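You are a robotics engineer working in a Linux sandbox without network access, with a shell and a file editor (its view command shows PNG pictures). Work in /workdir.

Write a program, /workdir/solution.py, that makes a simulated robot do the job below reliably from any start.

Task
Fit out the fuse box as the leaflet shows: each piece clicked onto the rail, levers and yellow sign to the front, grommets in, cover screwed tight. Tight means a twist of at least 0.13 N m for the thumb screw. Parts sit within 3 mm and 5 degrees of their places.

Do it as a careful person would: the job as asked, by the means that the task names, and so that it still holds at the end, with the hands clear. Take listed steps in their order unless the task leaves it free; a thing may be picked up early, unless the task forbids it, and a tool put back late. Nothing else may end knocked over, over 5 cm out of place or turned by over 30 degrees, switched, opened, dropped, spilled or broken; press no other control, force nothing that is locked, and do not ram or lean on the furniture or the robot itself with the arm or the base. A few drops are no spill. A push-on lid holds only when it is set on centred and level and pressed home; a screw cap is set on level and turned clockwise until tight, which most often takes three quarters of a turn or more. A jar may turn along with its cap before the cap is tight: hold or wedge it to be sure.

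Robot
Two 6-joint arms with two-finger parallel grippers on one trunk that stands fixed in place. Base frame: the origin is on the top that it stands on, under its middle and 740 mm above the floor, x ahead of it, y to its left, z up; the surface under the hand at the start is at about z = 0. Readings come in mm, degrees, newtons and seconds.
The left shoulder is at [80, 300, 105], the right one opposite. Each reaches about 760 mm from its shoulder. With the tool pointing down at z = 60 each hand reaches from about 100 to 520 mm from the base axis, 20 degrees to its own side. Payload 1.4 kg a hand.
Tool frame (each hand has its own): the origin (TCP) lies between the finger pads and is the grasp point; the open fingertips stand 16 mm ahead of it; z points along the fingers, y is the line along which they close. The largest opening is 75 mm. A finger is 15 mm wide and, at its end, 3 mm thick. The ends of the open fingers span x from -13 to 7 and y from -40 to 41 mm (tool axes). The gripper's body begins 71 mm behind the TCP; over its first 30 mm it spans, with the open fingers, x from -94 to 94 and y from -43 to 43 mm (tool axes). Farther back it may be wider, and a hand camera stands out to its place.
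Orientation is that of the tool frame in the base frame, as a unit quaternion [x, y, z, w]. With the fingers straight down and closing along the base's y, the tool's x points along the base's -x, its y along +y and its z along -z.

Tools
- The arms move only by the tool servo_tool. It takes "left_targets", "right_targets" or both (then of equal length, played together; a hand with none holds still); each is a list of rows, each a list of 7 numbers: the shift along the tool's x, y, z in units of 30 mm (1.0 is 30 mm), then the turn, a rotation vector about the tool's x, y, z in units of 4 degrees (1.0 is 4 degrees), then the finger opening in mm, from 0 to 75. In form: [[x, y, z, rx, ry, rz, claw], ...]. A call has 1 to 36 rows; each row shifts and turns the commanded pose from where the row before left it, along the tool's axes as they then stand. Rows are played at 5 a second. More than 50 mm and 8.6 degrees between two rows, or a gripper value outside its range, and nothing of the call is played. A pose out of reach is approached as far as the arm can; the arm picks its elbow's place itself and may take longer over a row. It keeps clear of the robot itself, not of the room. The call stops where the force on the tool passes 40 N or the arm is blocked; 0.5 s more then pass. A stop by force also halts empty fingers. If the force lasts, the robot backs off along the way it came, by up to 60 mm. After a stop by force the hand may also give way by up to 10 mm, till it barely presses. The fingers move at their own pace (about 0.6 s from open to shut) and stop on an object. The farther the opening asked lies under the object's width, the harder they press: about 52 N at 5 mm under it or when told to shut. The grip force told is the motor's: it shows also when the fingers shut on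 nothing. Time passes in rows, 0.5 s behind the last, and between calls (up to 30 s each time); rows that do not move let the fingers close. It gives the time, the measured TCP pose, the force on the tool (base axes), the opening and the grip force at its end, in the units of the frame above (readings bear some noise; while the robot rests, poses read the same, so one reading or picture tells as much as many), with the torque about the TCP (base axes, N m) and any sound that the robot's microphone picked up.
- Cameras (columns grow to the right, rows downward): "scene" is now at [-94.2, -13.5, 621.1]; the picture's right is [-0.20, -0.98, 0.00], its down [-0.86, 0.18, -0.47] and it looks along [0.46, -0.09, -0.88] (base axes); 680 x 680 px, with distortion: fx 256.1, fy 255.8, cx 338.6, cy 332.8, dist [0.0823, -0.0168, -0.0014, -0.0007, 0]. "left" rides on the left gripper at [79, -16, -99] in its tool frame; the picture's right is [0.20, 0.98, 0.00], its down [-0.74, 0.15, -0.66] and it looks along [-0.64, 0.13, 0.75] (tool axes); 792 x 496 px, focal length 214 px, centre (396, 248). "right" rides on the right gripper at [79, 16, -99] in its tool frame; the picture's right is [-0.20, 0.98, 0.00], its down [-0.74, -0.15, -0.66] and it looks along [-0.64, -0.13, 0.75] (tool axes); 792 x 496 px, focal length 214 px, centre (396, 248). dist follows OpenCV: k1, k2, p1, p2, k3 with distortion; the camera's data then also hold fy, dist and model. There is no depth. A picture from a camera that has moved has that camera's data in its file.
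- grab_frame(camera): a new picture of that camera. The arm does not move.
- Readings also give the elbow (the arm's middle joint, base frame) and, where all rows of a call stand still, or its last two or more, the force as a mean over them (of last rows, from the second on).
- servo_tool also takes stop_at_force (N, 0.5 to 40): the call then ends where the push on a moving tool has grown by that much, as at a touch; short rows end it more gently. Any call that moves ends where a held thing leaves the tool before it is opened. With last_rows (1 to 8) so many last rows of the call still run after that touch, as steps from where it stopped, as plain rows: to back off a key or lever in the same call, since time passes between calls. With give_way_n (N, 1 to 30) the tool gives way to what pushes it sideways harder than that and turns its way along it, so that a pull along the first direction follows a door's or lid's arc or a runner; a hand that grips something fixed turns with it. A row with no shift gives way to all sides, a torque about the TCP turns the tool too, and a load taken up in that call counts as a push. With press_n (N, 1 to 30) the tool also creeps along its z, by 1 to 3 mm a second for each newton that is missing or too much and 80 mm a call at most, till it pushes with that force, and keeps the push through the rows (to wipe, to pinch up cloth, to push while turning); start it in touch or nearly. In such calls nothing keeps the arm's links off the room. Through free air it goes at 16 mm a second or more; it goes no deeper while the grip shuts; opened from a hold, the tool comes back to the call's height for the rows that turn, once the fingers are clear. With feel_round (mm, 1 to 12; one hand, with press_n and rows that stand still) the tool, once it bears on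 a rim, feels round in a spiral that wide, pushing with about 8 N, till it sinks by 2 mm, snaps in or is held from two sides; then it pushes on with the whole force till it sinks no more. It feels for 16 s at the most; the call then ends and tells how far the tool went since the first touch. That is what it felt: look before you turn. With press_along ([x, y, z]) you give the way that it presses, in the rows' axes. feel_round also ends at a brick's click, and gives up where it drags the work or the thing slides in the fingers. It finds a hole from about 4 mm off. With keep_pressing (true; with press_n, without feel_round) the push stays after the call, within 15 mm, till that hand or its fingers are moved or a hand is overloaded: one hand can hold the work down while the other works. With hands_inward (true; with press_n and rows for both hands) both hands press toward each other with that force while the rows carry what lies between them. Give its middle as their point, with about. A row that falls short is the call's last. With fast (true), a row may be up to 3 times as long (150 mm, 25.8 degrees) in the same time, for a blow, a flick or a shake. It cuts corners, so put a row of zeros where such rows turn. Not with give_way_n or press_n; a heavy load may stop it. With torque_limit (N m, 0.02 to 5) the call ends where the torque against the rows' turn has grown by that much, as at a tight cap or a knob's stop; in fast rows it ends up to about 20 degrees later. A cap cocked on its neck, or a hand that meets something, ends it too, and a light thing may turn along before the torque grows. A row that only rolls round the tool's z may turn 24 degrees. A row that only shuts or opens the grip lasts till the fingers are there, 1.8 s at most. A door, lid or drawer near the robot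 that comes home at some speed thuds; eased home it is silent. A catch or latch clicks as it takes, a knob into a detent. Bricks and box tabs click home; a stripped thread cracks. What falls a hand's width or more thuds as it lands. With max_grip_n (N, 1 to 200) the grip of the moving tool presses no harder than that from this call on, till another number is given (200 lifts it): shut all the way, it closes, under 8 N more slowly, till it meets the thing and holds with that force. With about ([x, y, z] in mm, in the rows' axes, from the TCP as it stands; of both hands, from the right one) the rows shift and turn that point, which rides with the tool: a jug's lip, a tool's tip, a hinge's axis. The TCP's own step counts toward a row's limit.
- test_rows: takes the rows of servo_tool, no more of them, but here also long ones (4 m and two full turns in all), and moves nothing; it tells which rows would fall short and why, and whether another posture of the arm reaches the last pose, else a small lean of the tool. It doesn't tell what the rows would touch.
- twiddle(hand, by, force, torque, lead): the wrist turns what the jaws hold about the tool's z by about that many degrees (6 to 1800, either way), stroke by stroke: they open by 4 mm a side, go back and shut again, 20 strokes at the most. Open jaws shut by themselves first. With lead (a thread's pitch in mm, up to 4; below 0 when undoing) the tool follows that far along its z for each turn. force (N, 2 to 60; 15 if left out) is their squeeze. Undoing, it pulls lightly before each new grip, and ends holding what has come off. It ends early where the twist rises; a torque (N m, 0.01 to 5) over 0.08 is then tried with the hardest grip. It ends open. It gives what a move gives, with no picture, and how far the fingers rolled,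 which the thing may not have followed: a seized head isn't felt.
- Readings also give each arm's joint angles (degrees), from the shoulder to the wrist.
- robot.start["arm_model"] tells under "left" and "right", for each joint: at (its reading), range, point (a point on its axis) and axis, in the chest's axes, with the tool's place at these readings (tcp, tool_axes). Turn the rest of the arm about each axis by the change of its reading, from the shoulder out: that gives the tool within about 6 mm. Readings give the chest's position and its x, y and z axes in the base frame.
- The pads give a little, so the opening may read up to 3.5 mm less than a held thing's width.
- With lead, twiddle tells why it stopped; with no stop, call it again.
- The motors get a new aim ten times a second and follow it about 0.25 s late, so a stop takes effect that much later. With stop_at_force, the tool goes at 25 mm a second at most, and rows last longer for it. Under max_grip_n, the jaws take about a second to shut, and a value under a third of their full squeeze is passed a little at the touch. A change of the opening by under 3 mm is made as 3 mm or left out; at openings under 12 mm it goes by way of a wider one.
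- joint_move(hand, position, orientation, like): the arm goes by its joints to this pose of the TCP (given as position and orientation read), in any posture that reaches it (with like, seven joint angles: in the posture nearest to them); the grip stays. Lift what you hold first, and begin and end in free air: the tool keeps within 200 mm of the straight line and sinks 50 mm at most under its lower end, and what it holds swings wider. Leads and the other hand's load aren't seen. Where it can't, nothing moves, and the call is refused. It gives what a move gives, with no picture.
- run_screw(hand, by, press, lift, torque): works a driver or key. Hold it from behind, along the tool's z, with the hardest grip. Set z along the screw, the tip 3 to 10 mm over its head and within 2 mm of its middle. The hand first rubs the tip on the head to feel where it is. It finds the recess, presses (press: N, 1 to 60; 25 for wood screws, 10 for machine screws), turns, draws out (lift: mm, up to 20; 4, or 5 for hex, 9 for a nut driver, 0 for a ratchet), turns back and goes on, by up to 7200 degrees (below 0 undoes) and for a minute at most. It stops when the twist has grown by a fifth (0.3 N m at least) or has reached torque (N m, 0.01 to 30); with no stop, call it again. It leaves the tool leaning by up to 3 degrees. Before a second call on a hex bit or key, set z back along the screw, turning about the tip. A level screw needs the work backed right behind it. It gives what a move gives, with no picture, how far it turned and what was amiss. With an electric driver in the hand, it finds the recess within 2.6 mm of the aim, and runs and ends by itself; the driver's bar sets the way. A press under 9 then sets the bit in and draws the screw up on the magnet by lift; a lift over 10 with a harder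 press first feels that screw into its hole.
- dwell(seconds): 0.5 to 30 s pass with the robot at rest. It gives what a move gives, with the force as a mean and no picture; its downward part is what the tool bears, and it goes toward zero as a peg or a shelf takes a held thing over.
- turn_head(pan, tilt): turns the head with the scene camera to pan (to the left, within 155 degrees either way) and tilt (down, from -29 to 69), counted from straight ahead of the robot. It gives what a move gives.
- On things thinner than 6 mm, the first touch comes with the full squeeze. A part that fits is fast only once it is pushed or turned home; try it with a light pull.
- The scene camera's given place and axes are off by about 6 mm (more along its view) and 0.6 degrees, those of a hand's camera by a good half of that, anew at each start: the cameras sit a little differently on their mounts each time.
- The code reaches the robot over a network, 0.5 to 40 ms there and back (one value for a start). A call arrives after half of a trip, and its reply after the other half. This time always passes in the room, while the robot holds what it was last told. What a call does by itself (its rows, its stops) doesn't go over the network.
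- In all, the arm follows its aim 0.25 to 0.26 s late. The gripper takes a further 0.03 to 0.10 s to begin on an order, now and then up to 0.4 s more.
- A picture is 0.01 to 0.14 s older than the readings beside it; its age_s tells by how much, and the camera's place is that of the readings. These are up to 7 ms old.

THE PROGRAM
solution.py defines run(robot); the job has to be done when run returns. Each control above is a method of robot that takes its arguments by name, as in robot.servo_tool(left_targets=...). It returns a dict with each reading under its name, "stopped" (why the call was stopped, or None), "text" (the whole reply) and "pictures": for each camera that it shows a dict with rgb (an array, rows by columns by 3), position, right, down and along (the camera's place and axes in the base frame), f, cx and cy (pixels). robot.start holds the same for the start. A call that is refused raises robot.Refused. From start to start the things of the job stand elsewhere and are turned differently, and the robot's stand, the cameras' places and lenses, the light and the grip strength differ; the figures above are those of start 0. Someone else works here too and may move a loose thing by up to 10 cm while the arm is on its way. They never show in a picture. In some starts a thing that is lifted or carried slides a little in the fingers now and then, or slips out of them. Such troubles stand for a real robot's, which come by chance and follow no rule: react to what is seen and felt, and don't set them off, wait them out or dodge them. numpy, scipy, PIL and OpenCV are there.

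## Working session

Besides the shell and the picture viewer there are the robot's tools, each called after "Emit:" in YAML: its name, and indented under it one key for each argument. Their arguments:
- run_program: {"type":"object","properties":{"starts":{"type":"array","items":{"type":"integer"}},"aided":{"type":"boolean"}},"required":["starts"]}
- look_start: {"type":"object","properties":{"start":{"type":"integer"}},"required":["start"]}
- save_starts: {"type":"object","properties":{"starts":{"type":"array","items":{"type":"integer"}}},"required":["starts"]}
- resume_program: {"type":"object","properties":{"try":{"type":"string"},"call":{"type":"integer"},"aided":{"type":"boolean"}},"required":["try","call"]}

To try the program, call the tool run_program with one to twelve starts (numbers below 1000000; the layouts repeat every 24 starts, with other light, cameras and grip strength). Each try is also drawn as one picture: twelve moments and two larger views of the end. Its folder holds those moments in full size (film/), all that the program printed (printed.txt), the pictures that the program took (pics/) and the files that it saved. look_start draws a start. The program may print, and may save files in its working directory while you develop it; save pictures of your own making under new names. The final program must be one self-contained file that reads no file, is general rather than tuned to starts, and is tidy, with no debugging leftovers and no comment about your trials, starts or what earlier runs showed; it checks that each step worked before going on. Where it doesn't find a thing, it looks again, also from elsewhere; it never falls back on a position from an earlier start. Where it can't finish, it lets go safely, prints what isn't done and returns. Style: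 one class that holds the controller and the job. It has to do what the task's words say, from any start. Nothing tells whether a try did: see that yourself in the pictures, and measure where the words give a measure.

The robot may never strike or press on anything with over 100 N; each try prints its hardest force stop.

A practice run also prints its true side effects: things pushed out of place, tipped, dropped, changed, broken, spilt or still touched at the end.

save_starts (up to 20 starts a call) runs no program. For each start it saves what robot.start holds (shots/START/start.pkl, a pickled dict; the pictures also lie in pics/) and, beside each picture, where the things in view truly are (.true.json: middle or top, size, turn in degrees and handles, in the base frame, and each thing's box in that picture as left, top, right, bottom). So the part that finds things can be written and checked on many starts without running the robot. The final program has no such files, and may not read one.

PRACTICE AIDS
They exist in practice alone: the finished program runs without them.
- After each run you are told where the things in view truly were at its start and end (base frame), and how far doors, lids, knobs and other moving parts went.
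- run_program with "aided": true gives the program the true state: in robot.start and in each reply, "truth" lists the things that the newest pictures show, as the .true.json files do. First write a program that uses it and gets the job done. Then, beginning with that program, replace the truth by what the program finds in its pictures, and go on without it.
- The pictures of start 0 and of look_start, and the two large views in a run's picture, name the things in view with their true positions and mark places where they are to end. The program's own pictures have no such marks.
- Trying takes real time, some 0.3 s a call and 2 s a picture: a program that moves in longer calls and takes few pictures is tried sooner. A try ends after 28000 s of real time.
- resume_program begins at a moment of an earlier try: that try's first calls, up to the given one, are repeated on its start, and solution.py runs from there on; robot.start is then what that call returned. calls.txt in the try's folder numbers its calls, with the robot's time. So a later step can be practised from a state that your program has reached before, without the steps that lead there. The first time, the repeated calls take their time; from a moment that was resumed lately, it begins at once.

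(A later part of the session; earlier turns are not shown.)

```bash
cd /workdir && ls && wc -l src/*.py && cat build.sh && cat src/1_geometry.py
```

```text
__pycache__
a_cal.py
a_cal2.py
a_fr.py
a_id.py
a_kin.py
a_kin2.py
a_kin_t.py
a_kp.py
ba0.py
boxfits.pkl
build.sh
c_small.py
core.py
core0.py
dev.py
harness.py
kin.py
lay.py
m_box.py
m_cov.py
m_fing.py
m_piece.py
m_piece2.py
m_small.py
models.py
mont.py
ov.py
pics
runs
shots
show.py
solution.py
src
start0
t1.py
t2.py
t_arm.py
t_cap.py
t_dbg.py
t_grip.py
t_hold.py
t_scene.py
t_str.py
t_str2.py
t_top.py
v
vis.py
  166 src/1_geometry.py
  285 src/2_shapes.py
  274 src/3_vision.py
  775 src/4_class.py
  106 src/5_job.py
 1606 total
#!/bin/bash
cd /workdir && cat src/1_*.py src/2_*.py src/3_*.py src/4_*.py src/5_*.py > core.py 2>/dev/null
"""Fits out the fuse box: grommets, rail pieces, cover and thumb screws.

Things are known by their shapes and found by matching those shapes to the edges
in the cameras' pictures. The box serves as a target for calibrating the arms. A
planner chooses grasps, and sets a thing down on the bench for a new grasp where
no single grasp takes it to its place.

Lengths are in mm and angles in degrees; poses are 4 x 4 matrices. The box's frame
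has x to the right, y to the back and z up, with its origin on the bench.
"""
import functools
import itertools
from types import SimpleNamespace as Record

import cv2
import numpy as np
from numpy.linalg import inv, norm
from scipy.optimize import least_squares
from scipy.spatial import ConvexHull, cKDTree
from scipy.spatial.transform import Rotation

X, Y, Z = 0, 1, 2


# ---------------------------------------------------------------- rigid motions

def shift(x=0.0, y=0.0, z=0.0):
    offset = np.stack(np.broadcast_arrays(x, y, z), -1)
    pose = np.zeros(offset.shape[:-1] + (4, 4)) + np.eye(4)
    pose[..., :3, 3] = offset
    return pose


def turn(axis, angle):
    angle = np.radians(angle)
    i, j = (axis + 1) % 3, (axis + 2) % 3
    pose = np.zeros(np.shape(angle) + (4, 4)) + np.eye(4)
    pose[..., i, i] = pose[..., j, j] = np.cos(angle)
    pose[..., j, i], pose[..., i, j] = np.sin(angle), -np.sin(angle)
    return pose


def from_vector(vector):
    """The pose with this shift and rotation vector."""
    vector = np.asarray(vector, float)
    pose = shift(*vector.T[:3])
    pose[..., :3, :3] = Rotation.from_rotvec(np.radians(vector[..., 3:])).as_matrix()
    return pose


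def to_vector(pose):
    rotation = np.degrees(Rotation.from_matrix(pose[..., :3, :3]).as_rotvec())
    return np.concatenate([pose[..., :3, 3], rotation], -1)


def carry(pose, points):
    """Points moved by a pose, or by each of many."""
    points = np.asarray(points)
    if points.ndim == 1:
        return pose[..., :3, :3] @ points + pose[..., :3, 3]
    return points @ np.swapaxes(pose[..., :3, :3], -1, -2) + pose[..., None, :3, 3]


def apart(a, b):
    """Distance and angle between poses."""
    step = to_vector(inv(a) @ b)
    return norm(step[..., :3], axis=-1), norm(step[..., 3:], axis=-1)


def about(point, motion):
    return shift(*point) @ motion @ shift(*-np.asarray(point))


def grid(*ranges):
    return np.array(list(itertools.product(*ranges)), float)


def unit(vectors):
    return vectors / np.maximum(norm(vectors, axis=-1, keepdims=True), 1e-9)


def within(points, others, radius):
    """Which points lie near one of the others."""
    return cKDTree(others).query(points)[0] < radius if len(others) else np.zeros(len(points), bool)


def densest(points, radius, weights=None):
    """Marks the points in the fullest ball of this radius."""
    if not len(points):
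        return np.zeros(0, bool)
    near = norm(points[::len(points) // 200 + 1, None] - points, axis=2) < radius
    return near[np.argmax(near.sum(1) if weights is None else near @ weights)]


def rectangle(points, votes, angle):
    """The rectangle round the origin, turned by an angle, that holds most votes."""
    steps = np.arange(-1500, 1501, 10)
    total = np.histogram2d(*carry(turn(Z, -angle), points)[:, :2].T, [steps] * 2, weights=votes)[0]
    total, zero = np.pad(total.cumsum(0).cumsum(1), (1, 0)), len(steps) // 2
    ends = [[zero - 10, zero + 10], [zero - 10, zero + 10]]
    for axis in (X, Y) * 3:
        low, high = ends[1 - axis]
        strip = total.take(high, 1 - axis) - total.take(low, 1 - axis)
        ends[axis] = [zero - strip[zero::-1].argmin(), zero + strip[zero:].argmax()]
    return Record(pose=turn(Z, angle) @ shift(*steps[ends].mean(1)), half=np.ptp(steps[ends], axis=1) / 2,
                  votes=np.ptp(strip[ends[Y]]))


# ---------------------------------------------------------------- the arms

SIDE = {'left': 1, 'right': -1}
BASE = {hand: np.array([60.0, 300.0 * side, 0.0]) for hand, side in SIDE.items()}
JOINTS = ((Z, (0, 0, 0), 0), (Y, (20, 0, 105), 0), (Y, (0, 0, 264), -90),
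          (Y, (245, 0, 60), -90), (X, (0, 0, -74), 0), (Z, (0, 0, 0), 0))
FLANGE = shift(-44, 0, -166.3) @ turn(Y, 180)
LOWEST = np.array([-140, -75, 24, -88, -88, -118])
HIGHEST = np.array([140, 115, 172, 88, 88, 118])
MASSES = ((1, 1.2, (0, 0, 132)), (2, 1.0, (125, 0, 50)), (3, 0.45, (0, 0, -55)),
          (4, 0.4, (0, 0, -10)), (6, 0.7, (-40, 0, -95)))
SAG = np.array([0, 0.06, 0, 0.52, 1.1, 0])          # degrees per N m, unseen by the motors
STIFFNESS = np.array([1.5, 1.5, 1.5, 0.18, 0.18, 0.18])     # N m per degree


def links(hand, q):
    """The frames of the six joints and of the tool."""
    q, frame, frames = np.asarray(q, float), shift(*BASE[hand]), []
    for k, (axis, place, rest) in enumerate(JOINTS):
        frame = frame @ shift(*place) @ turn(axis, q[..., k] + rest)
        frames.append(frame)
    return frames + [frame @ FLANGE]


def forward(hand, q):
    return links(hand, q)[-1]


def inverse(hand, pose):
    """Joint angles for tool poses, and the room left to the nearest joint limit."""
    wrist = pose @ inv(FLANGE)
    x, y, z = np.moveaxis(wrist[..., :3, 3] - BASE[hand], -1, 0)
    swing = np.arctan2(y, x)
    rest = turn(Z, -np.degrees(swing)) @ wrist
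    pitch = np.arctan2(rest[..., 0, 2], rest[..., 2, 2])
    out, up = np.hypot(x, y) + 74 * np.sin(pitch) - 20, z + 74 * np.cos(pitch) - 105
    upper, fore = 264, np.hypot(245, 60)
    bend = np.arccos(np.clip((out ** 2 + up ** 2 - upper ** 2 - fore ** 2) / (2 * upper * fore), -1, 1))
    shoulder = np.arctan2(out, up) - np.arctan2(fore * np.sin(bend), upper + fore * np.cos(bend))
    elbow = bend + np.arctan2(60, 245)
    q = np.degrees(np.stack([swing, shoulder, elbow, pitch + np.pi - shoulder - elbow,
                             np.arcsin(np.clip(-rest[..., 1, 2], -1, 1)),
                             np.arctan2(rest[..., 1, 0], rest[..., 1, 1])], -1))
    q = (q + 180) % 360 - 180
    return q, np.minimum(q - LOWEST, HIGHEST - q).min(-1)


def joint_torques(frames, point, force):
    return np.stack([(np.cross(point - frame[..., :3, 3], force) * frame[..., :3, axis]).sum(-1)
                     for frame, (axis, _, _) in zip(frames, JOINTS)], -1) / 1000


def sag(hand, q):
    frames = links(hand, q)
    return SAG * sum(joint_torques(frames, carry(frames[link], place), (0, 0, -9.81 * mass))
                     * (np.arange(6) <= link) for link, mass, place in MASSES)
```

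```bash
cd /workdir && cat src/2_shapes.py
```

```text
# ---------------------------------------------------------------- shapes

WHITE, BENCH, DARK, BLACK = (.85, .85, .82), (.38, .38, .39), (.2, .2, .2), (.12, .12, .12)
METAL = (.6, .6, .6)                # mirrors its surroundings: its edges may go either way
CAPS = {'red isolator': (.69, .29, .25), 'yellow trip switch': (.85, .74, .25),
        'orange cooker trip': (.81, .55, .3), 'purple ring trip': (.51, .37, .57),
        'blue heater trip': (.3, .42, .6), 'black shed trip': (.22, .21, .2),
        'green lighting trip': (.35, .56, .32), 'blanking piece': (.55, .55, .53)}
WIDE = ('red isolator', 'yellow trip switch')
GROMMET, COVER, SCREW = 'cable grommet', 'cover', 'thumb screw'
BOX, LEAFLET, HOLDER, UNKNOWN = 'box', 'leaflet', 'screw holder', 'unknown'
RIM, RAIL_TOP, POST_X, NOTCH_X, WALL_Y = 70.2, 23.5, 132.0, 60.0, 73.5
PLATE, SHOULDER, NOSE, FOOT, NOTCH_Z = 4.0, 44.0, 62.0, 19.6, 43.0
SHANK, NECK, HEAD = 11.0, 19.0, 31.0
BOTH = (-1, 1)
STANDS = shift((-27, 27), 0, 3)     # of the screws in their holder


def disc(x, y, radius, heights, sides=16):
    angles = np.arange(sides) * 2 * np.pi / sides
    return np.array([(x + radius * np.cos(a), y + radius * np.sin(a), z) for a in angles for z in heights])


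def decal(xs, ys, z):
    return grid(xs, ys, (z, z + .05))


def solid(parts, step=3.0):
    """A shape made of convex parts (corners, colour), with points all along its edges."""
    planes, starts, points, along, shiny = [], [], [], [], []
    for corners, colour in parts:
        hull = ConvexHull(corners)
        faces = hull.equations
        starts.append(sum(map(len, planes)))
        planes.append(faces[np.unique(faces.round(4) + 0.0, axis=0, return_index=True)[1]])
        for face, side in zip(*np.nonzero(hull.neighbors > np.arange(len(faces))[:, None])):
            a, b = corners[np.delete(hull.simplices[face], side)]
            length = norm(b - a)
            if faces[face, :3] @ faces[hull.neighbors[face, side], :3] < .999 and length > .9:
                count = max(1, round(length / step))
                points.append(a + (b - a) * (np.arange(count)[:, None] + .5) / count)
                along += [(b - a) / length] * count
                shiny += [colour is METAL] * count
    points, corners = np.vstack(points), np.vstack([part[0] for part in parts])
    keep = np.unique((points * 2 + .123).round(), axis=0, return_index=True)[1]
    middle = (corners.min(0) + corners.max(0)) / 2
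    return Record(parts=[part[0] for part in parts], colours=np.array([part[1] for part in parts]),
                  planes=np.vstack(planes), starts=np.array(starts), corners=corners, middle=middle,
                  radius=norm(corners - middle, axis=1).max(), points=points[keep],
                  along=np.array(along)[keep], shiny=np.array(shiny)[keep])


def finger_parts(hand, width):
    parts = []
    for side, root, end, thick in ((-1, -53.5, -61.4, 24.2), (1, -49.2, -67.9, 22.7)):
        levels = ((14.8, -5.7, 0, 1.85), (-12.6, -28, .4, 6.8), (root, -60, 2.8, thick), (end, -60, 2.8, thick))
        cuts = [grid((back, 7), SIDE[hand] * side * (width / 2 + np.array([inner, outer])), (z,))
                for z, back, inner, outer in levels]
        parts += [(np.vstack(pair), DARK) for pair in zip(cuts, cuts[1:])]
    return parts


def palm_parts(hand, width):
    return [(grid((-92, 9), SIDE[hand] * (width / 2 + np.array([-37, 20])), (-77, -62)), DARK),
            (grid((-90, 5), (-46, 46), (-100, -64)), DARK), (disc(-44, 0, 31, (-165, -90), 12), DARK)]


@functools.lru_cache(maxsize=64)
def gripper(hand, width):
    """The gripper's shape, with points that stand for it in checks of clearance."""
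    parts = finger_parts(hand, width) + palm_parts(hand, width)
    camera = (carry(shift(82, -16 * SIDE[hand], -103) @ turn(Y, -41), grid((-16, 16), (-18, 18), (-22, 8))), DARK)
    stalk = (grid((-20, 70), (-22, 22), (-135, -105)), DARK)
    shape = solid(parts, 50)
    shape.skin = np.vstack([solid(parts[:6], 11).points, solid(parts[6:] + [camera, stalk], 22).points,
                            parts[0][0], parts[3][0], parts[7][0], camera[0]])
    return shape


@functools.lru_cache
def robot_shapes():
    """Generous shapes: the mast with the arms' feet, and the first four links of an arm with the hand."""
    fixed = [np.vstack([disc(0, 0, 30, (0,), 8), disc(-170, 0, 34, (600,), 8)]), disc(0, 0, 58, (0, 25))]
    fixed += [grid((x - 40, x + 40), (y - 104, y + 104), (0, 10)) for x, y, _ in BASE.values()]
    limbs = ([disc(5, 0, 46, (0, 135), 8)],
             [grid((-28, 28), (-32, 32), (-30, 230)), grid((-36, 36), (-38, 38), (215, 298))],
             [grid((-36, 80), (-40, 40), (-36, 88)), grid((60, 275), (-30, 30), (28, 90))],
             [grid((-34, 34), (-38, 38), (-100, 30))])
    hand = [grid((-92, 10), (-58, 58), (-100, -60)), disc(-44, 0, 33, (-170, -90), 8),
            np.vstack([grid((-60, 8), (-62, 62), (-60,)), grid((-7, 8), (-42, 42), (16,))]),
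            grid((-20, 100), (-30, 30), (-135, -88))]
    return ([solid([(part, DARK)], 999) for part in fixed],
            *[solid([(part, DARK) for part in parts], 999) for parts in (*limbs, hand)])


def half_width(kind):
    return 17.7 if kind in WIDE else 8.7


def piece_parts(kind):
    """The first part is the coloured cap; the lever is towards -y."""
    half = half_width(kind)
    xs = (-half, half)
    parts = [(grid(xs, (-22.5, 22.5), (52, NOSE)), CAPS[kind]), (grid(xs, (-40.5, 40.5), (4, SHOULDER)), WHITE),
             (grid(xs, (-22.5, 22.5), (SHOULDER - 1, 52)), WHITE)]
    for s in BOTH:
        foot = ((40.5, 0), (40.5, 5), (17.9, 5), (17.9, 1.5), (19.4, 0))
        parts.append((np.array([(x, s * y, z) for x in xs for y, z in foot]), WHITE))
    if kind != 'blanking piece':
        parts += [(grid((4.2 - half, half - 4.2), (-15.7, -9.2), (NOSE, 69.7)),
                   WHITE if kind == 'black shed trip' else BLACK),
                  (decal((2.8 - half, half - 2.8), (-17, 2), NOSE), BLACK)]
        parts += [(disc(x, 32 * s, 4.2, (SHOULDER, SHOULDER + .05), 10), DARK)
                  for s in BOTH for x in ((-9, 9) if kind in WIDE else (0,))]
    return parts


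def box_parts():
    height = (12, RIM)
    parts = [(grid((-165, 165), (-85, 85), (0, 12.4)), (.36, .22, .15)),
             (grid((-149, 149), (-74, 74), (12, 15.2)), (.68, .68, .66)),
             (grid((-150, 150), (-75, -72), height), WHITE), (grid((-150, 150), (72, 75), (12, 46.2)), WHITE),
             (grid((-47.2, 47.2), (72, 75), (44, RIM)), WHITE),
             (grid((-109, 109), (-17.5, 17.5), (RAIL_TOP - 2, RAIL_TOP)), (.52, .49, .34))]
    for s in BOTH:
        parts += [(grid((150 * s, 147 * s), (-75, 75), height), WHITE),
                  (grid((72.8 * s, 150 * s), (72, 75), (44, RIM)), WHITE),
                  (disc(POST_X * s, 0, 7.2, height), WHITE), (disc(POST_X * s, 0, 2.5, (RIM, RIM + .05), 10), BLACK),
                  (grid((100 * s, 106.5 * s), (-20, 20), (RAIL_TOP - 1, 35.2)), (.5, .5, .52))]
    return parts + [(decal((18 * k - 6, 18 * k + 6), (-2.5, 2.5), RAIL_TOP), (.36, .35, .31)) for k in range(-5, 6)]


def cover_parts():
    parts = [(decal((-125, -55), (-66, -38), PLATE), (.9, .8, .2))]
    for s in BOTH:
        for xs, ys in (((-150, 150), (23.5 * s, 75 * s)), ((100 * s, 150 * s), (-24, 24))):
            parts += [(grid(xs, ys, (0, PLATE - .1)), (.6, .6, .6)), (grid(xs, ys, (PLATE - .1, PLATE)), WHITE)]
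        parts += [(grid((-34, 34), (46 * s, 58 * s), (PLATE, 20)), WHITE),
                  (disc(POST_X * s, 0, 3.2, (PLATE, PLATE + .05), 10), DARK)]
    return parts


def grommet_parts():
    flanges = [np.vstack([grid((-17, 17), (2.9 * s, 6.2 * s), (0, 26.4)),
                          grid((-16.3, 16.3), (2.2 * s, 6.8 * s), (.7, 25.7))]) for s in BOTH]
    rubber = (.18, .18, .18)
    return [(flange, rubber) for flange in flanges] + [(grid((-13, 13), (-3, 3), (3, 26.2)), (.06, .06, .06)),
                                                       (decal((-12.9, 12.9), (-2, 2), 26.2), rubber)]


def screw_parts():
    return [(disc(0, 0, 9.3, (NECK, HEAD), 24), METAL), (disc(0, 0, 5, (SHANK, NECK + 1)), METAL),
            (disc(0, 0, 2.4, (0, SHANK + 1), 12), METAL)]


def holder_parts():
    grey = (.31, .31, .32)
    return ([(grid((-37, 37), (-10, 10), (0, 14)), grey), (grid((-49, 49), (-7, 7), (0, 3)), grey)]
            + [(disc(43 * s, 0, 3.3, (3, 3.5), 12), (.6, .58, .56)) for s in BOTH]
            + [(disc(*stand[:2, 3], 2.7, (14, 14.05), 10), BLACK) for stand in STANDS])


@functools.lru_cache
def loaded_holder(screws):
    return solid(holder_parts() + [(carry(stand, corners), colour) for stand in STANDS[:screws]
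                                   for corners, colour in screw_parts()], 2)


def leaflet_parts():
    """A board that leans back, cut into strips so that its height map follows the slope."""
    cuts = [grid((-210, 210), (-96.5 + 193 * t, -93 + 193 * t), (265 * t,)) for t in np.linspace(0, 1, 17)]
    return [(np.vstack(pair), WHITE) for pair in zip(cuts, cuts[1:])]


# ---------------------------------------------------------------- grasps

FINGER = np.array([(7, 16), (-7, 16), (-29, -12), (-61, -50), (7, -50)], float)     # tool x, z


def pinches(site, width, face, barred, leans, cost=0.0):
    """Grasps that close along the y axis of a site in a thing.

    For each lean from the site's -z, and for both ways round, the fingers are set so that
    they cover most of the face and stay out of what is barred. Both are rectangles
    (x, x, z, z) of the site.
    """
    inner = grid(np.arange(-30, 7, 1.5), np.arange(-10, 15.5, 1.5))
    inner = inner[inner[:, 0] > np.interp(inner[:, 1], FINGER[3:0:-1, 1], FINGER[3:0:-1, 0])]
    edge = np.vstack([np.linspace(a, b, 30) for a, b in zip(FINGER, np.roll(FINGER, -1, 0))])
    xs, zs = np.arange(face[0] - 20, face[1] + 20, .5), np.arange(face[2] - 20, face[3] + 20, .5)
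    middle = np.reshape(face, (2, 2)).mean(1)

    def count(points, x0, x1, z0, z1):
        x, z = xs[:, None] + points[:, 0], zs[:, None] + points[:, 1]
        return ((x > x0) & (x < x1)).astype('f4') @ ((z > z0) & (z < z1)).astype('f4').T

    grasps = []
    for lean, way in itertools.product(leans, (0, 180)):
        tool = turn(Y, 180 + lean) @ turn(Z, way)
        plane = tool[np.ix_((X, Z), (X, Z))].T
        area = count(inner @ plane, *face) * 1.5 ** 2
        blocked = sum(count(edge @ plane, *part) for part in barred) > 0
        pad = middle - np.array([-2, 5]) @ plane
        merit = np.where(blocked, -np.inf, area - 12 * np.hypot(xs[:, None] - pad[0], zs - pad[1]))
        i, k = np.unravel_index(merit.argmax(), merit.shape)
        if area[i, k] > 55:
            grasps.append(Record(pose=site @ shift(xs[i], 0, zs[k]) @ tool, width=width, lean=lean,
                                 cost=cost + 150 / area[i, k]))
    return grasps


FAR = 500
MIRROR = (np.eye(4), turn(Z, 180))


@functools.lru_cache
def piece_grasps(half):
    grasps = []
    for side in MIRROR:
        across_nose = pinches(side, 45, (-half, half, SHOULDER, NOSE),
                              [(-half - 2, half + 2, -FAR, SHOULDER + 2)] + [(half - 2, FAR, -FAR, NOSE + 3)],
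                              (12, 0, -12, -24, -36, -44, -50, -56, -66, -78, -90, -105, -120, -130, -136))
        for grasp in across_nose:
            grasp.seats = side is MIRROR[0] and grasp.lean >= -24
        grasps += across_nose
        for end in BOTH:
            site = side @ shift(0, 0, SHOULDER / 2) @ turn(X, -90 * end)
            across_end = pinches(site, SHOULDER, (-half, half, 22.5, 40.5),
                                 [(-half - 2, half + 2, -FAR, 25), (half - 2.5, FAR, -FAR, FAR)],
                                 (-46, -54, -70, -90, -110, -126, -134), cost=1.0)
            for grasp in across_end:
                grasp.seats = False
            grasps += across_end
    return grasps


def seating(grasps, most):
    for grasp in grasps:
        grasp.seats = abs(grasp.lean) <= most
    return grasps


@functools.lru_cache
def model(kind):
    """Shape of a kind of thing, the poses that it rests in, and its grasps."""
    upright, grasps, lies = [np.eye(4)], [], [(np.eye(4), 180)]
    if kind in CAPS:
        shape, grasps = solid(piece_parts(kind), 2), piece_grasps(half_width(kind))
        rests = upright + [shift(z=half_width(kind)) @ turn(Y, 90 * s) @ shift(z=-31) for s in BOTH]
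        lies = lies + [(rests[1], 360)]
    elif kind == GROMMET:
        shape, rests = solid(grommet_parts(), 1.5), upright
        grasps = seating(pinches(np.eye(4), 13.5, (-17, 17, 8, 26.4), [(-FAR, FAR, -FAR, 9)],
                                 (-45, -35, -22, -10, 0, 10, 22, 35, 45)), 45)
    elif kind == SCREW:
        shape, rests = solid(screw_parts(), 1.5), [shift(z=9.3) @ turn(Y, 90) @ shift(z=-22), shift(z=3)]
        grasps = seating(pinches(np.eye(4), 18.6, (-7, 7, NECK, HEAD), [(-FAR, FAR, -FAR, 15), (7, FAR, -FAR, NECK)],
                                 (0, -15, -30, -45, -52, -60, -75, -90)), 60)
        lies = [(rests[0], 360)]
        for grasp in grasps:
            grasp.cost += 3 * (grasp.lean != 0)
    elif kind == COVER:
        shape, rests = solid(cover_parts(), 4), upright
        for y, x in itertools.product((-52, 52), (-14, 0, 14)):
            grasps += seating(pinches(shift(x, y), 12, (-18, 18, PLATE, 20), [(-FAR, FAR, -FAR, PLATE + 2.5)],
                                      (-30, -15, 0, 15, 30), cost=abs(x) / 14), 30)
    else:
        parts = {BOX: box_parts, HOLDER: holder_parts, LEAFLET: leaflet_parts}[kind]()
        shape, rests = solid(parts, {BOX: 5, HOLDER: 2, LEAFLET: 12}[kind]), upright
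    hull = solid([(part, WHITE) for part in shape.parts if np.ptp(part, axis=0).min() > 1], 14)
    return Record(shape=shape, rests=rests, lies=lies, grasps=grasps, skin=np.vstack([hull.points, hull.corners[::2]]))


def levelled(kind, pose):
    """The resting pose next to this one."""
    thing = model(kind)
    up = pose[2, :3]
    rest = max(thing.rests, key=lambda rest: rest[2, 2] * up[2] if kind == SCREW and abs(up[2]) > .7
               else -abs(rest[2, 2]) if kind == SCREW else rest[2, :3] @ up)
    axis = Z if abs(rest[2, 2]) < .5 else X
    heading = np.degrees(np.arctan2(pose[1, axis], pose[0, axis]) - np.arctan2(rest[1, axis], rest[0, axis]))
    level = turn(Z, heading) @ rest
    return shift(*(carry(pose, thing.shape.middle) - carry(level, thing.shape.middle))[:2]) @ level
```

```bash
cd /workdir && cat src/3_vision.py
```

```text
# ---------------------------------------------------------------- vision

LOOSELY = (8, 8, 1.5, .6, .6, 8)        # how far a thing may be from where it is expected: mm and degrees
ON_BENCH = (5, 5, 1.5, .6, .6, 4)
IN_HAND = (5, 5, .4, .3, .3, 3)


def camera_pose(picture):
    pose = shift(*picture['position'])
    u, _, v = np.linalg.svd(np.stack([picture['right'], picture['down'], picture['along']], 1))
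    pose[:3, :3] = u @ v
    return pose


def make_view(picture, pose):
    """A picture freed of distortion, with its camera."""
    focal = np.array([picture['f'], picture.get('fy', picture['f'])], float)
    centre = np.array([picture['cx'], picture['cy']]) - .5
    image = np.asarray(picture['rgb'], 'f4') / 255
    if np.any(picture.get('dist', 0)):
        matrix = np.array([[focal[0], 0, centre[0]], [0, focal[1], centre[1]], [0, 0, 1]])
        image = cv2.undistort(image, matrix, np.array(picture['dist'], float))
    valid = cv2.erode(image.any(2).astype('u1'), np.ones((11, 11), 'u1')) > 0
    return Record(image=image, valid=valid, pose=pose, focal=focal, centre=centre,
                  size=np.array(image.shape[1::-1]), own=[], slopes={})


def project(view, points):
    local = (points - view.pose[:3, 3]) @ view.pose[:3, :3]
    return local[..., :2] / np.maximum(local[..., 2:], 1e-3) * view.focal + view.centre


def rays(view, pixels):
    flat = (pixels - view.centre) / view.focal
    return unit(np.concatenate([flat, np.ones_like(flat[..., :1])], -1)) @ view.pose[:3, :3].T


def sample(image, pixels):
    """Image values at an array (rows, columns, 2) of places."""
    return cv2.remap(image, pixels.astype('f4'), None, cv2.INTER_LINEAR)


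def cast(bodies, origin, directions, margin=0.0):
    """What rays meet first among bodies (shape, pose), grown by a margin, and the bench."""
    count = len(directions)
    hit = Record(depth=np.minimum(origin[2] / np.maximum(-directions[:, 2], 1e-6), 5000),
                 colour=np.tile(BENCH, (count, 1)), normal=np.zeros((count, 3)),
                 body=np.full(count, -1), part=np.full(count, -1))
    for number, (shape, pose) in enumerate(bodies):
        start, local = carry(inv(pose), origin), directions @ pose[:3, :3]
        towards = shape.middle - start
        reach = local @ towards
        radius = shape.radius + 2 * margin
        near = np.nonzero((towards @ towards - reach ** 2 < radius ** 2) & (reach > -radius))[0]
        for k in np.array_split(near, len(near) // 4000 + 1) if len(near) else ():
            slope = (local[k] @ shape.planes[:, :3].T).astype('f4')
            slope[slope == 0] = 1e-9
            meets = -(shape.planes[:, :3] @ start + shape.planes[:, 3] - margin).astype('f4') / slope
            entering = np.where(slope < 0, meets, -np.inf)
            enter = np.maximum.reduceat(entering, shape.starts, 1)
            leave = np.minimum.reduceat(np.where(slope > 0, meets, np.inf), shape.starts, 1)
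            enter[(enter > leave) | (enter < 0)] = np.inf
            first = enter.min(1) < hit.depth[k]
            k, depth, part = k[first], enter[first].min(1), enter[first].argmin(1)
            normal = shape.planes[(entering[first] == depth[:, None]).argmax(1), :3] @ pose[:3, :3].T
            hit.depth[k], hit.body[k], hit.part[k], hit.normal[k] = depth, number, part, normal
            hit.colour[k] = shape.colours[part] * (.72 + .28 * np.clip(normal[:, 2:], -.5, 1))
    return hit


def outline(view, shape, pose, others, every=1):
    """The points of a shape's edges that should show, with the contrast across them."""
    eye = view.pose[:3, 3]
    points = carry(pose, shape.points)
    pixels = project(view, points)
    k = np.nonzero((pixels > 3).all(1) & (pixels < view.size - 4).all(1)
                   & ((points - eye) @ view.pose[:3, 2] > 15))[0][::every]
    points, pixels, along, shiny = points[k], pixels[k], shape.along[k] @ pose[:3, :3].T, shape.shiny[k]
    sight = unit(points - eye)
    across = np.cross(sight, along)
    aside = unit(across) * .2 / view.focal[0]
    hit = cast([(shape, pose)] + others, eye, np.vstack([sight - aside, sight + aside]))
    depth, body, colour, normal = (value.reshape(2, len(k), *value.shape[1:])
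                                   for value in (hit.depth, hit.body, hit.colour, hit.normal))
    contrast = colour[1] - colour[0]
    crease = (abs(depth[1] - depth[0]) > 2) | ((normal[0] * normal[1]).sum(1) < .7)
    shows = ((abs(depth.min(0) - norm(points - eye, axis=1)) < 1.5) & (norm(across, axis=1) > .25)
             & (body == 0).any(0) & np.where(shiny, crease, norm(contrast, axis=1) > .14))
    contrast[shiny] = .2
    normals = unit(project(view, points + along * .1) - pixels)[:, ::-1] * (-1, 1)
    normals *= np.sign(((project(view, points + across * .1) - pixels) * normals).sum(1))[:, None]
    return Record(points=shape.points[k][shows], pixels=pixels[shows], normals=normals[shows],
                  contrast=contrast[shows], shiny=shiny[shows])


def probe(view, edges, reach):
    """How far along its normal each edge lies in the picture, and how clear it is."""
    steps = np.arange(-reach - 1.5, reach + 1.51, .5)
    line = edges.pixels[:, None] + steps[:, None] * edges.normals[:, None]
    along = edges.normals[:, None, ::-1] * (-1, 1)
    profile = sum(cv2.remap(view.image, (line + a * along).astype('f4'), None, cv2.INTER_CUBIC,
                            borderMode=cv2.BORDER_REPLICATE) for a in (-1, 0, 1)) / 3
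    profile = (profile * unit(edges.contrast)[:, None]).sum(2)
    slope = (profile[:, 4:] + profile[:, 3:-1] - profile[:, 1:-3] - profile[:, :-4]) / 2
    slope[edges.shiny] = abs(slope[edges.shiny])
    before, here, after, steps = slope[:, :-2], slope[:, 1:-1], slope[:, 2:], steps[3:-3]
    merit = np.minimum(here / norm(edges.contrast, axis=1)[:, None], .5) * np.exp(-.8 * (steps / reach) ** 2)
    merit[(here < before) | (here <= after)] = -1
    best = np.arange(len(merit)), merit.argmax(1)
    offset = steps[best[1]] + .25 * (before - after)[best] / np.minimum((before + after - 2 * here)[best], -1e-6)
    clear = np.where(merit[best] > 0, np.clip((here[best] - .025) / .08, 0, 1), 0)
    return np.where(clear > 0, offset, 0), clear


def slopes(view, blur):
    """Gradients of the picture's log colours, scaled to the height of a step."""
    if blur not in view.slopes:
        smooth = cv2.GaussianBlur(np.log(view.image + .06), (0, 0), blur)
        view.slopes[blur] = [cv2.Sobel(smooth, -1, *way) * np.hypot(blur, 1) * .31 for way in ((1, 0), (0, 1))]
    return view.slopes[blur]


def sweep(view, shape, pose, others, axes, reach, coarse=2.0, most=400):
    """The shift within the xy plane of axes that lays the outline best on the picture's edges."""
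    distance = max((carry(pose, shape.middle) - view.pose[:3, 3]) @ view.pose[:3, 2], 60)
    scale = view.focal[0] / distance
    step = max(coarse / scale, reach / 14)
    edges = outline(view, shape, pose, others, max(1, len(shape.points) // most))
    if len(edges.points) < 8:
        return 0.0, pose
    span = np.arange(-(reach // step), reach // step + .5) * step
    offsets = grid(span, span) @ axes[:3, :2].T
    pixels = project(view, carry(pose, edges.points).astype('f4') + offsets[:, None].astype('f4'))
    by_x, by_y = ((sample(slope, pixels) * unit(edges.contrast).astype('f4')).sum(2) / 1.73
                  for slope in slopes(view, min((1, 1.5, 2.2, 3.2, 4.5), key=lambda b: abs(b - .55 * step * scale))))
    nx, ny = edges.normals.T.astype('f4')
    across = by_x * nx + by_y * ny
    match = np.clip((np.where(edges.shiny, abs(across), across) - .5 * abs(by_y * nx - by_x * ny)) / .3, -.3, 1)
    merit = match.sum(1) / (len(nx) + 6) * (1 - .1 * (offsets ** 2).sum(1) / max(reach, 1) ** 2)
    return merit.max(), shift(*offsets[merit.argmax()]) @ pose


def fit(view, shape, prior, others, spread, axes=np.eye(4), start=None, reaches=(5, 3, 2, 2)):
    """The pose that lays a shape's edges on the picture's.

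    spread tells how far it may be from the prior, along and about the given axes. The
    result's support is the share of the edges that were found where they should be.
    """
    pivot = shift(*shape.middle)
    pivot[:3, :3] = prior[:3, :3].T @ axes[:3, :3]
    back, belief = inv(pivot), np.diag(np.asarray(spread, float) ** -2)
    pose = prior if start is None else start
    for reach in reaches:
        edges = outline(view, shape, pose, others)
        if len(edges.points) < 8:
            return Record(pose=pose, support=0.0, count=0, information=belief, pivot=pivot)
        offset, clear = probe(view, edges, reach)
        goal = (edges.pixels * edges.normals).sum(1) + offset
        for _ in range(3):
            nudged = pose @ pivot @ from_vector(np.eye(7, 6, -1) * .02) @ back
            places = (project(view, carry(nudged, edges.points)) * edges.normals).sum(2)
            slope, miss = (places[1:] - places[0]) / .02, goal - places[0]
            weighted = slope * clear / (1 + (4 * miss / reach) ** 2) ** 2 / (reach / 2) ** 2
            information = weighted @ slope.T + belief
            pull = weighted @ miss - belief @ to_vector(back @ inv(prior) @ pose @ pivot)
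            pose = pose @ pivot @ from_vector(np.linalg.solve(information, pull)) @ back
    found = clear * (abs(miss) < .8)
    return Record(pose=pose, support=found.mean(), count=found.sum(), information=information, pivot=pivot)


def track(view, shape, prior, others, spread, axes=np.eye(4)):
    """Like fit, but first searches as far as spread allows in the xy plane of the axes."""
    middle, frame = carry(prior, shape.middle), axes.copy()
    frame[:3, 3] = middle
    step = np.degrees(4 / shape.radius)
    count = min(int(2 * spread[5] / step), 6)
    trials = sorted((sweep(view, shape, frame @ turn(Z, k * step) @ inv(frame) @ prior, others, axes,
                           2 * max(spread[:2])) for k in range(-count, count + 1)), key=lambda trial: -trial[0])
    starts = [prior] + [pose for _, pose in trials[:2]]
    if abs(unit(middle - view.pose[:3, 3]) @ axes[:3, Z]) < .75:
        starts.append(sweep(view, shape, prior, others, view.pose, 2 * max(spread[:2]))[1])
    return max((fit(view, shape, prior, others, spread, axes, start) for start in starts),
               key=lambda result: result.count * result.support)


def patch(view, shape, pose, border=0):
    """Pixels that cover a shape in the picture."""
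    corners = project(view, carry(pose, shape.corners))
    low, high = np.clip([corners.min(0) - border, corners.max(0) + border], 0, view.size - 1)
    step = max(1.0, (high - low).max() / 110)
    return grid(np.arange(low[0], high[0] + .1, step), np.arange(low[1], high[1] + .1, step))


def log_colours(view, pixels):
    return np.log(sample(view.image, pixels[None])[0] + .03)


def difference(view, shape, first, second, others):
    """Evidence, from the colours alone, that a shape has the first pose rather than the second."""
    pixels = patch(view, shape, first)
    a, b = (cast([(shape, pose)] + others, view.pose[:3, 3], rays(view, pixels)) for pose in (first, second))
    change = np.log(a.colour / b.colour)
    both = (norm(change, axis=1) > .5) & (a.body <= 0) & (b.body <= 0)
    if both.sum() < 6:
        return 0.0
    seen, change = log_colours(view, pixels[both]), change[both]
    change -= change.mean(0)
    return float(((seen - seen.mean(0)) * change).sum() / max((change ** 2).sum(), 1e-6) * np.sqrt(both.sum()))


def likeness(view, shape, pose, others):
    """The correlation of a shape's colours, and the bench's round it, with the picture."""
    pixels = patch(view, shape, pose, 5)
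    hit = cast([(shape, pose)] + others, view.pose[:3, 3], rays(view, pixels))
    close = cast([(shape, pose)], view.pose[:3, 3], rays(view, pixels), 6).body == 0
    use = close & (hit.body <= 0)
    if (hit.body == 0).sum() < 20:
        return 0.0
    seen, drawn = (colours - colours.mean(0) for colours in (log_colours(view, pixels[use]), np.log(hit.colour[use])))
    return float((seen * drawn).sum() / max(norm(seen) * norm(drawn), 1e-6))


def cap_kind(view, kind, pose, others):
    """The piece, as wide as this kind, whose cap has the colour that the picture shows."""
    shape = model(kind).shape
    pixels = patch(view, shape, pose)
    hit = cast([(shape, pose)] + others, view.pose[:3, 3], rays(view, pixels))
    top = (hit.body == 0) & (hit.normal[:, 2] > .7)
    cap, body = (top & np.isin(hit.part, parts) for parts in ((0,), (1, 2)))
    if min(cap.sum(), body.sum()) < 5:
        return kind
    colour = np.median(log_colours(view, pixels[cap]), 0) - np.median(log_colours(view, pixels[body]), 0)
    strengths = np.arange(.7, 1.6, .05)[:, None]
    return min((other for other in CAPS if half_width(other) == half_width(kind)), key=lambda other: norm(
        colour - strengths * np.log((np.array(CAPS[other]) + .03) / (np.array(WHITE) + .03)), axis=1).min())


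def search(view, shape, rests, places, yaws, reach, others, keep=3):
    """The best fit of a shape that rests on the bench near one of some places."""
    trials = [sweep(view, shape, shift(*place) @ turn(Z, yaw) @ shift(*-carry(rest, shape.middle)[:2]) @ rest,
                    others, np.eye(4), reach, most=250) for place in places for rest in rests for yaw in yaws]
    trials.sort(key=lambda trial: -trial[0])
    return max((fit(view, shape, pose, others, LOOSELY, reaches=(7, 5, 3, 2, 2)) for _, pose in trials[:keep]),
               key=lambda result: result.count * result.support)


def in_sight(view, points, bodies, margin=0.0):
    """Which points are in the picture and not hidden by the bodies."""
    eye, pixels = view.pose[:3, 3], project(view, points)
    seen = (pixels > 4).all(1) & (pixels < view.size - 5).all(1) & ((points - eye) @ view.pose[:3, 2] > 15)
    if seen.any():
        seen[seen] = view.valid[tuple(pixels[seen].astype(int).T[::-1])]
        seen[seen] = cast(bodies, eye, unit(points[seen] - eye), margin).depth > norm(points[seen] - eye, axis=1) - 1
    return seen


def colours_at(view, points):
    pixels = project(view, points).astype(int)
    return np.log(view.image[pixels[:, 1], pixels[:, 0]] + .02)


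def on_level(view, pixels, height):
    """Where the rays through pixels come down to a height."""
    eye, directions = view.pose[:3, 3], rays(view, pixels)
    return eye + directions * ((eye[2] - height) / np.maximum(-directions[:, 2], 1e-3))[:, None]


def strays(view, bodies, margin):
    """The pixels beside sharp edges that belong to none of the bodies."""
    fine, coarse = (cv2.GaussianBlur(np.log(view.image + .06), (0, 0), blur) for blur in (.8, 1.8))
    pixels = 2.0 * np.argwhere(((((fine - coarse) ** 2).mean(2) > .05 ** 2) & view.valid)[::2, ::2])[:, ::-1]
    return pixels[cast(bodies, view.pose[:3, 3], rays(view, pixels), margin).body < 0]
```

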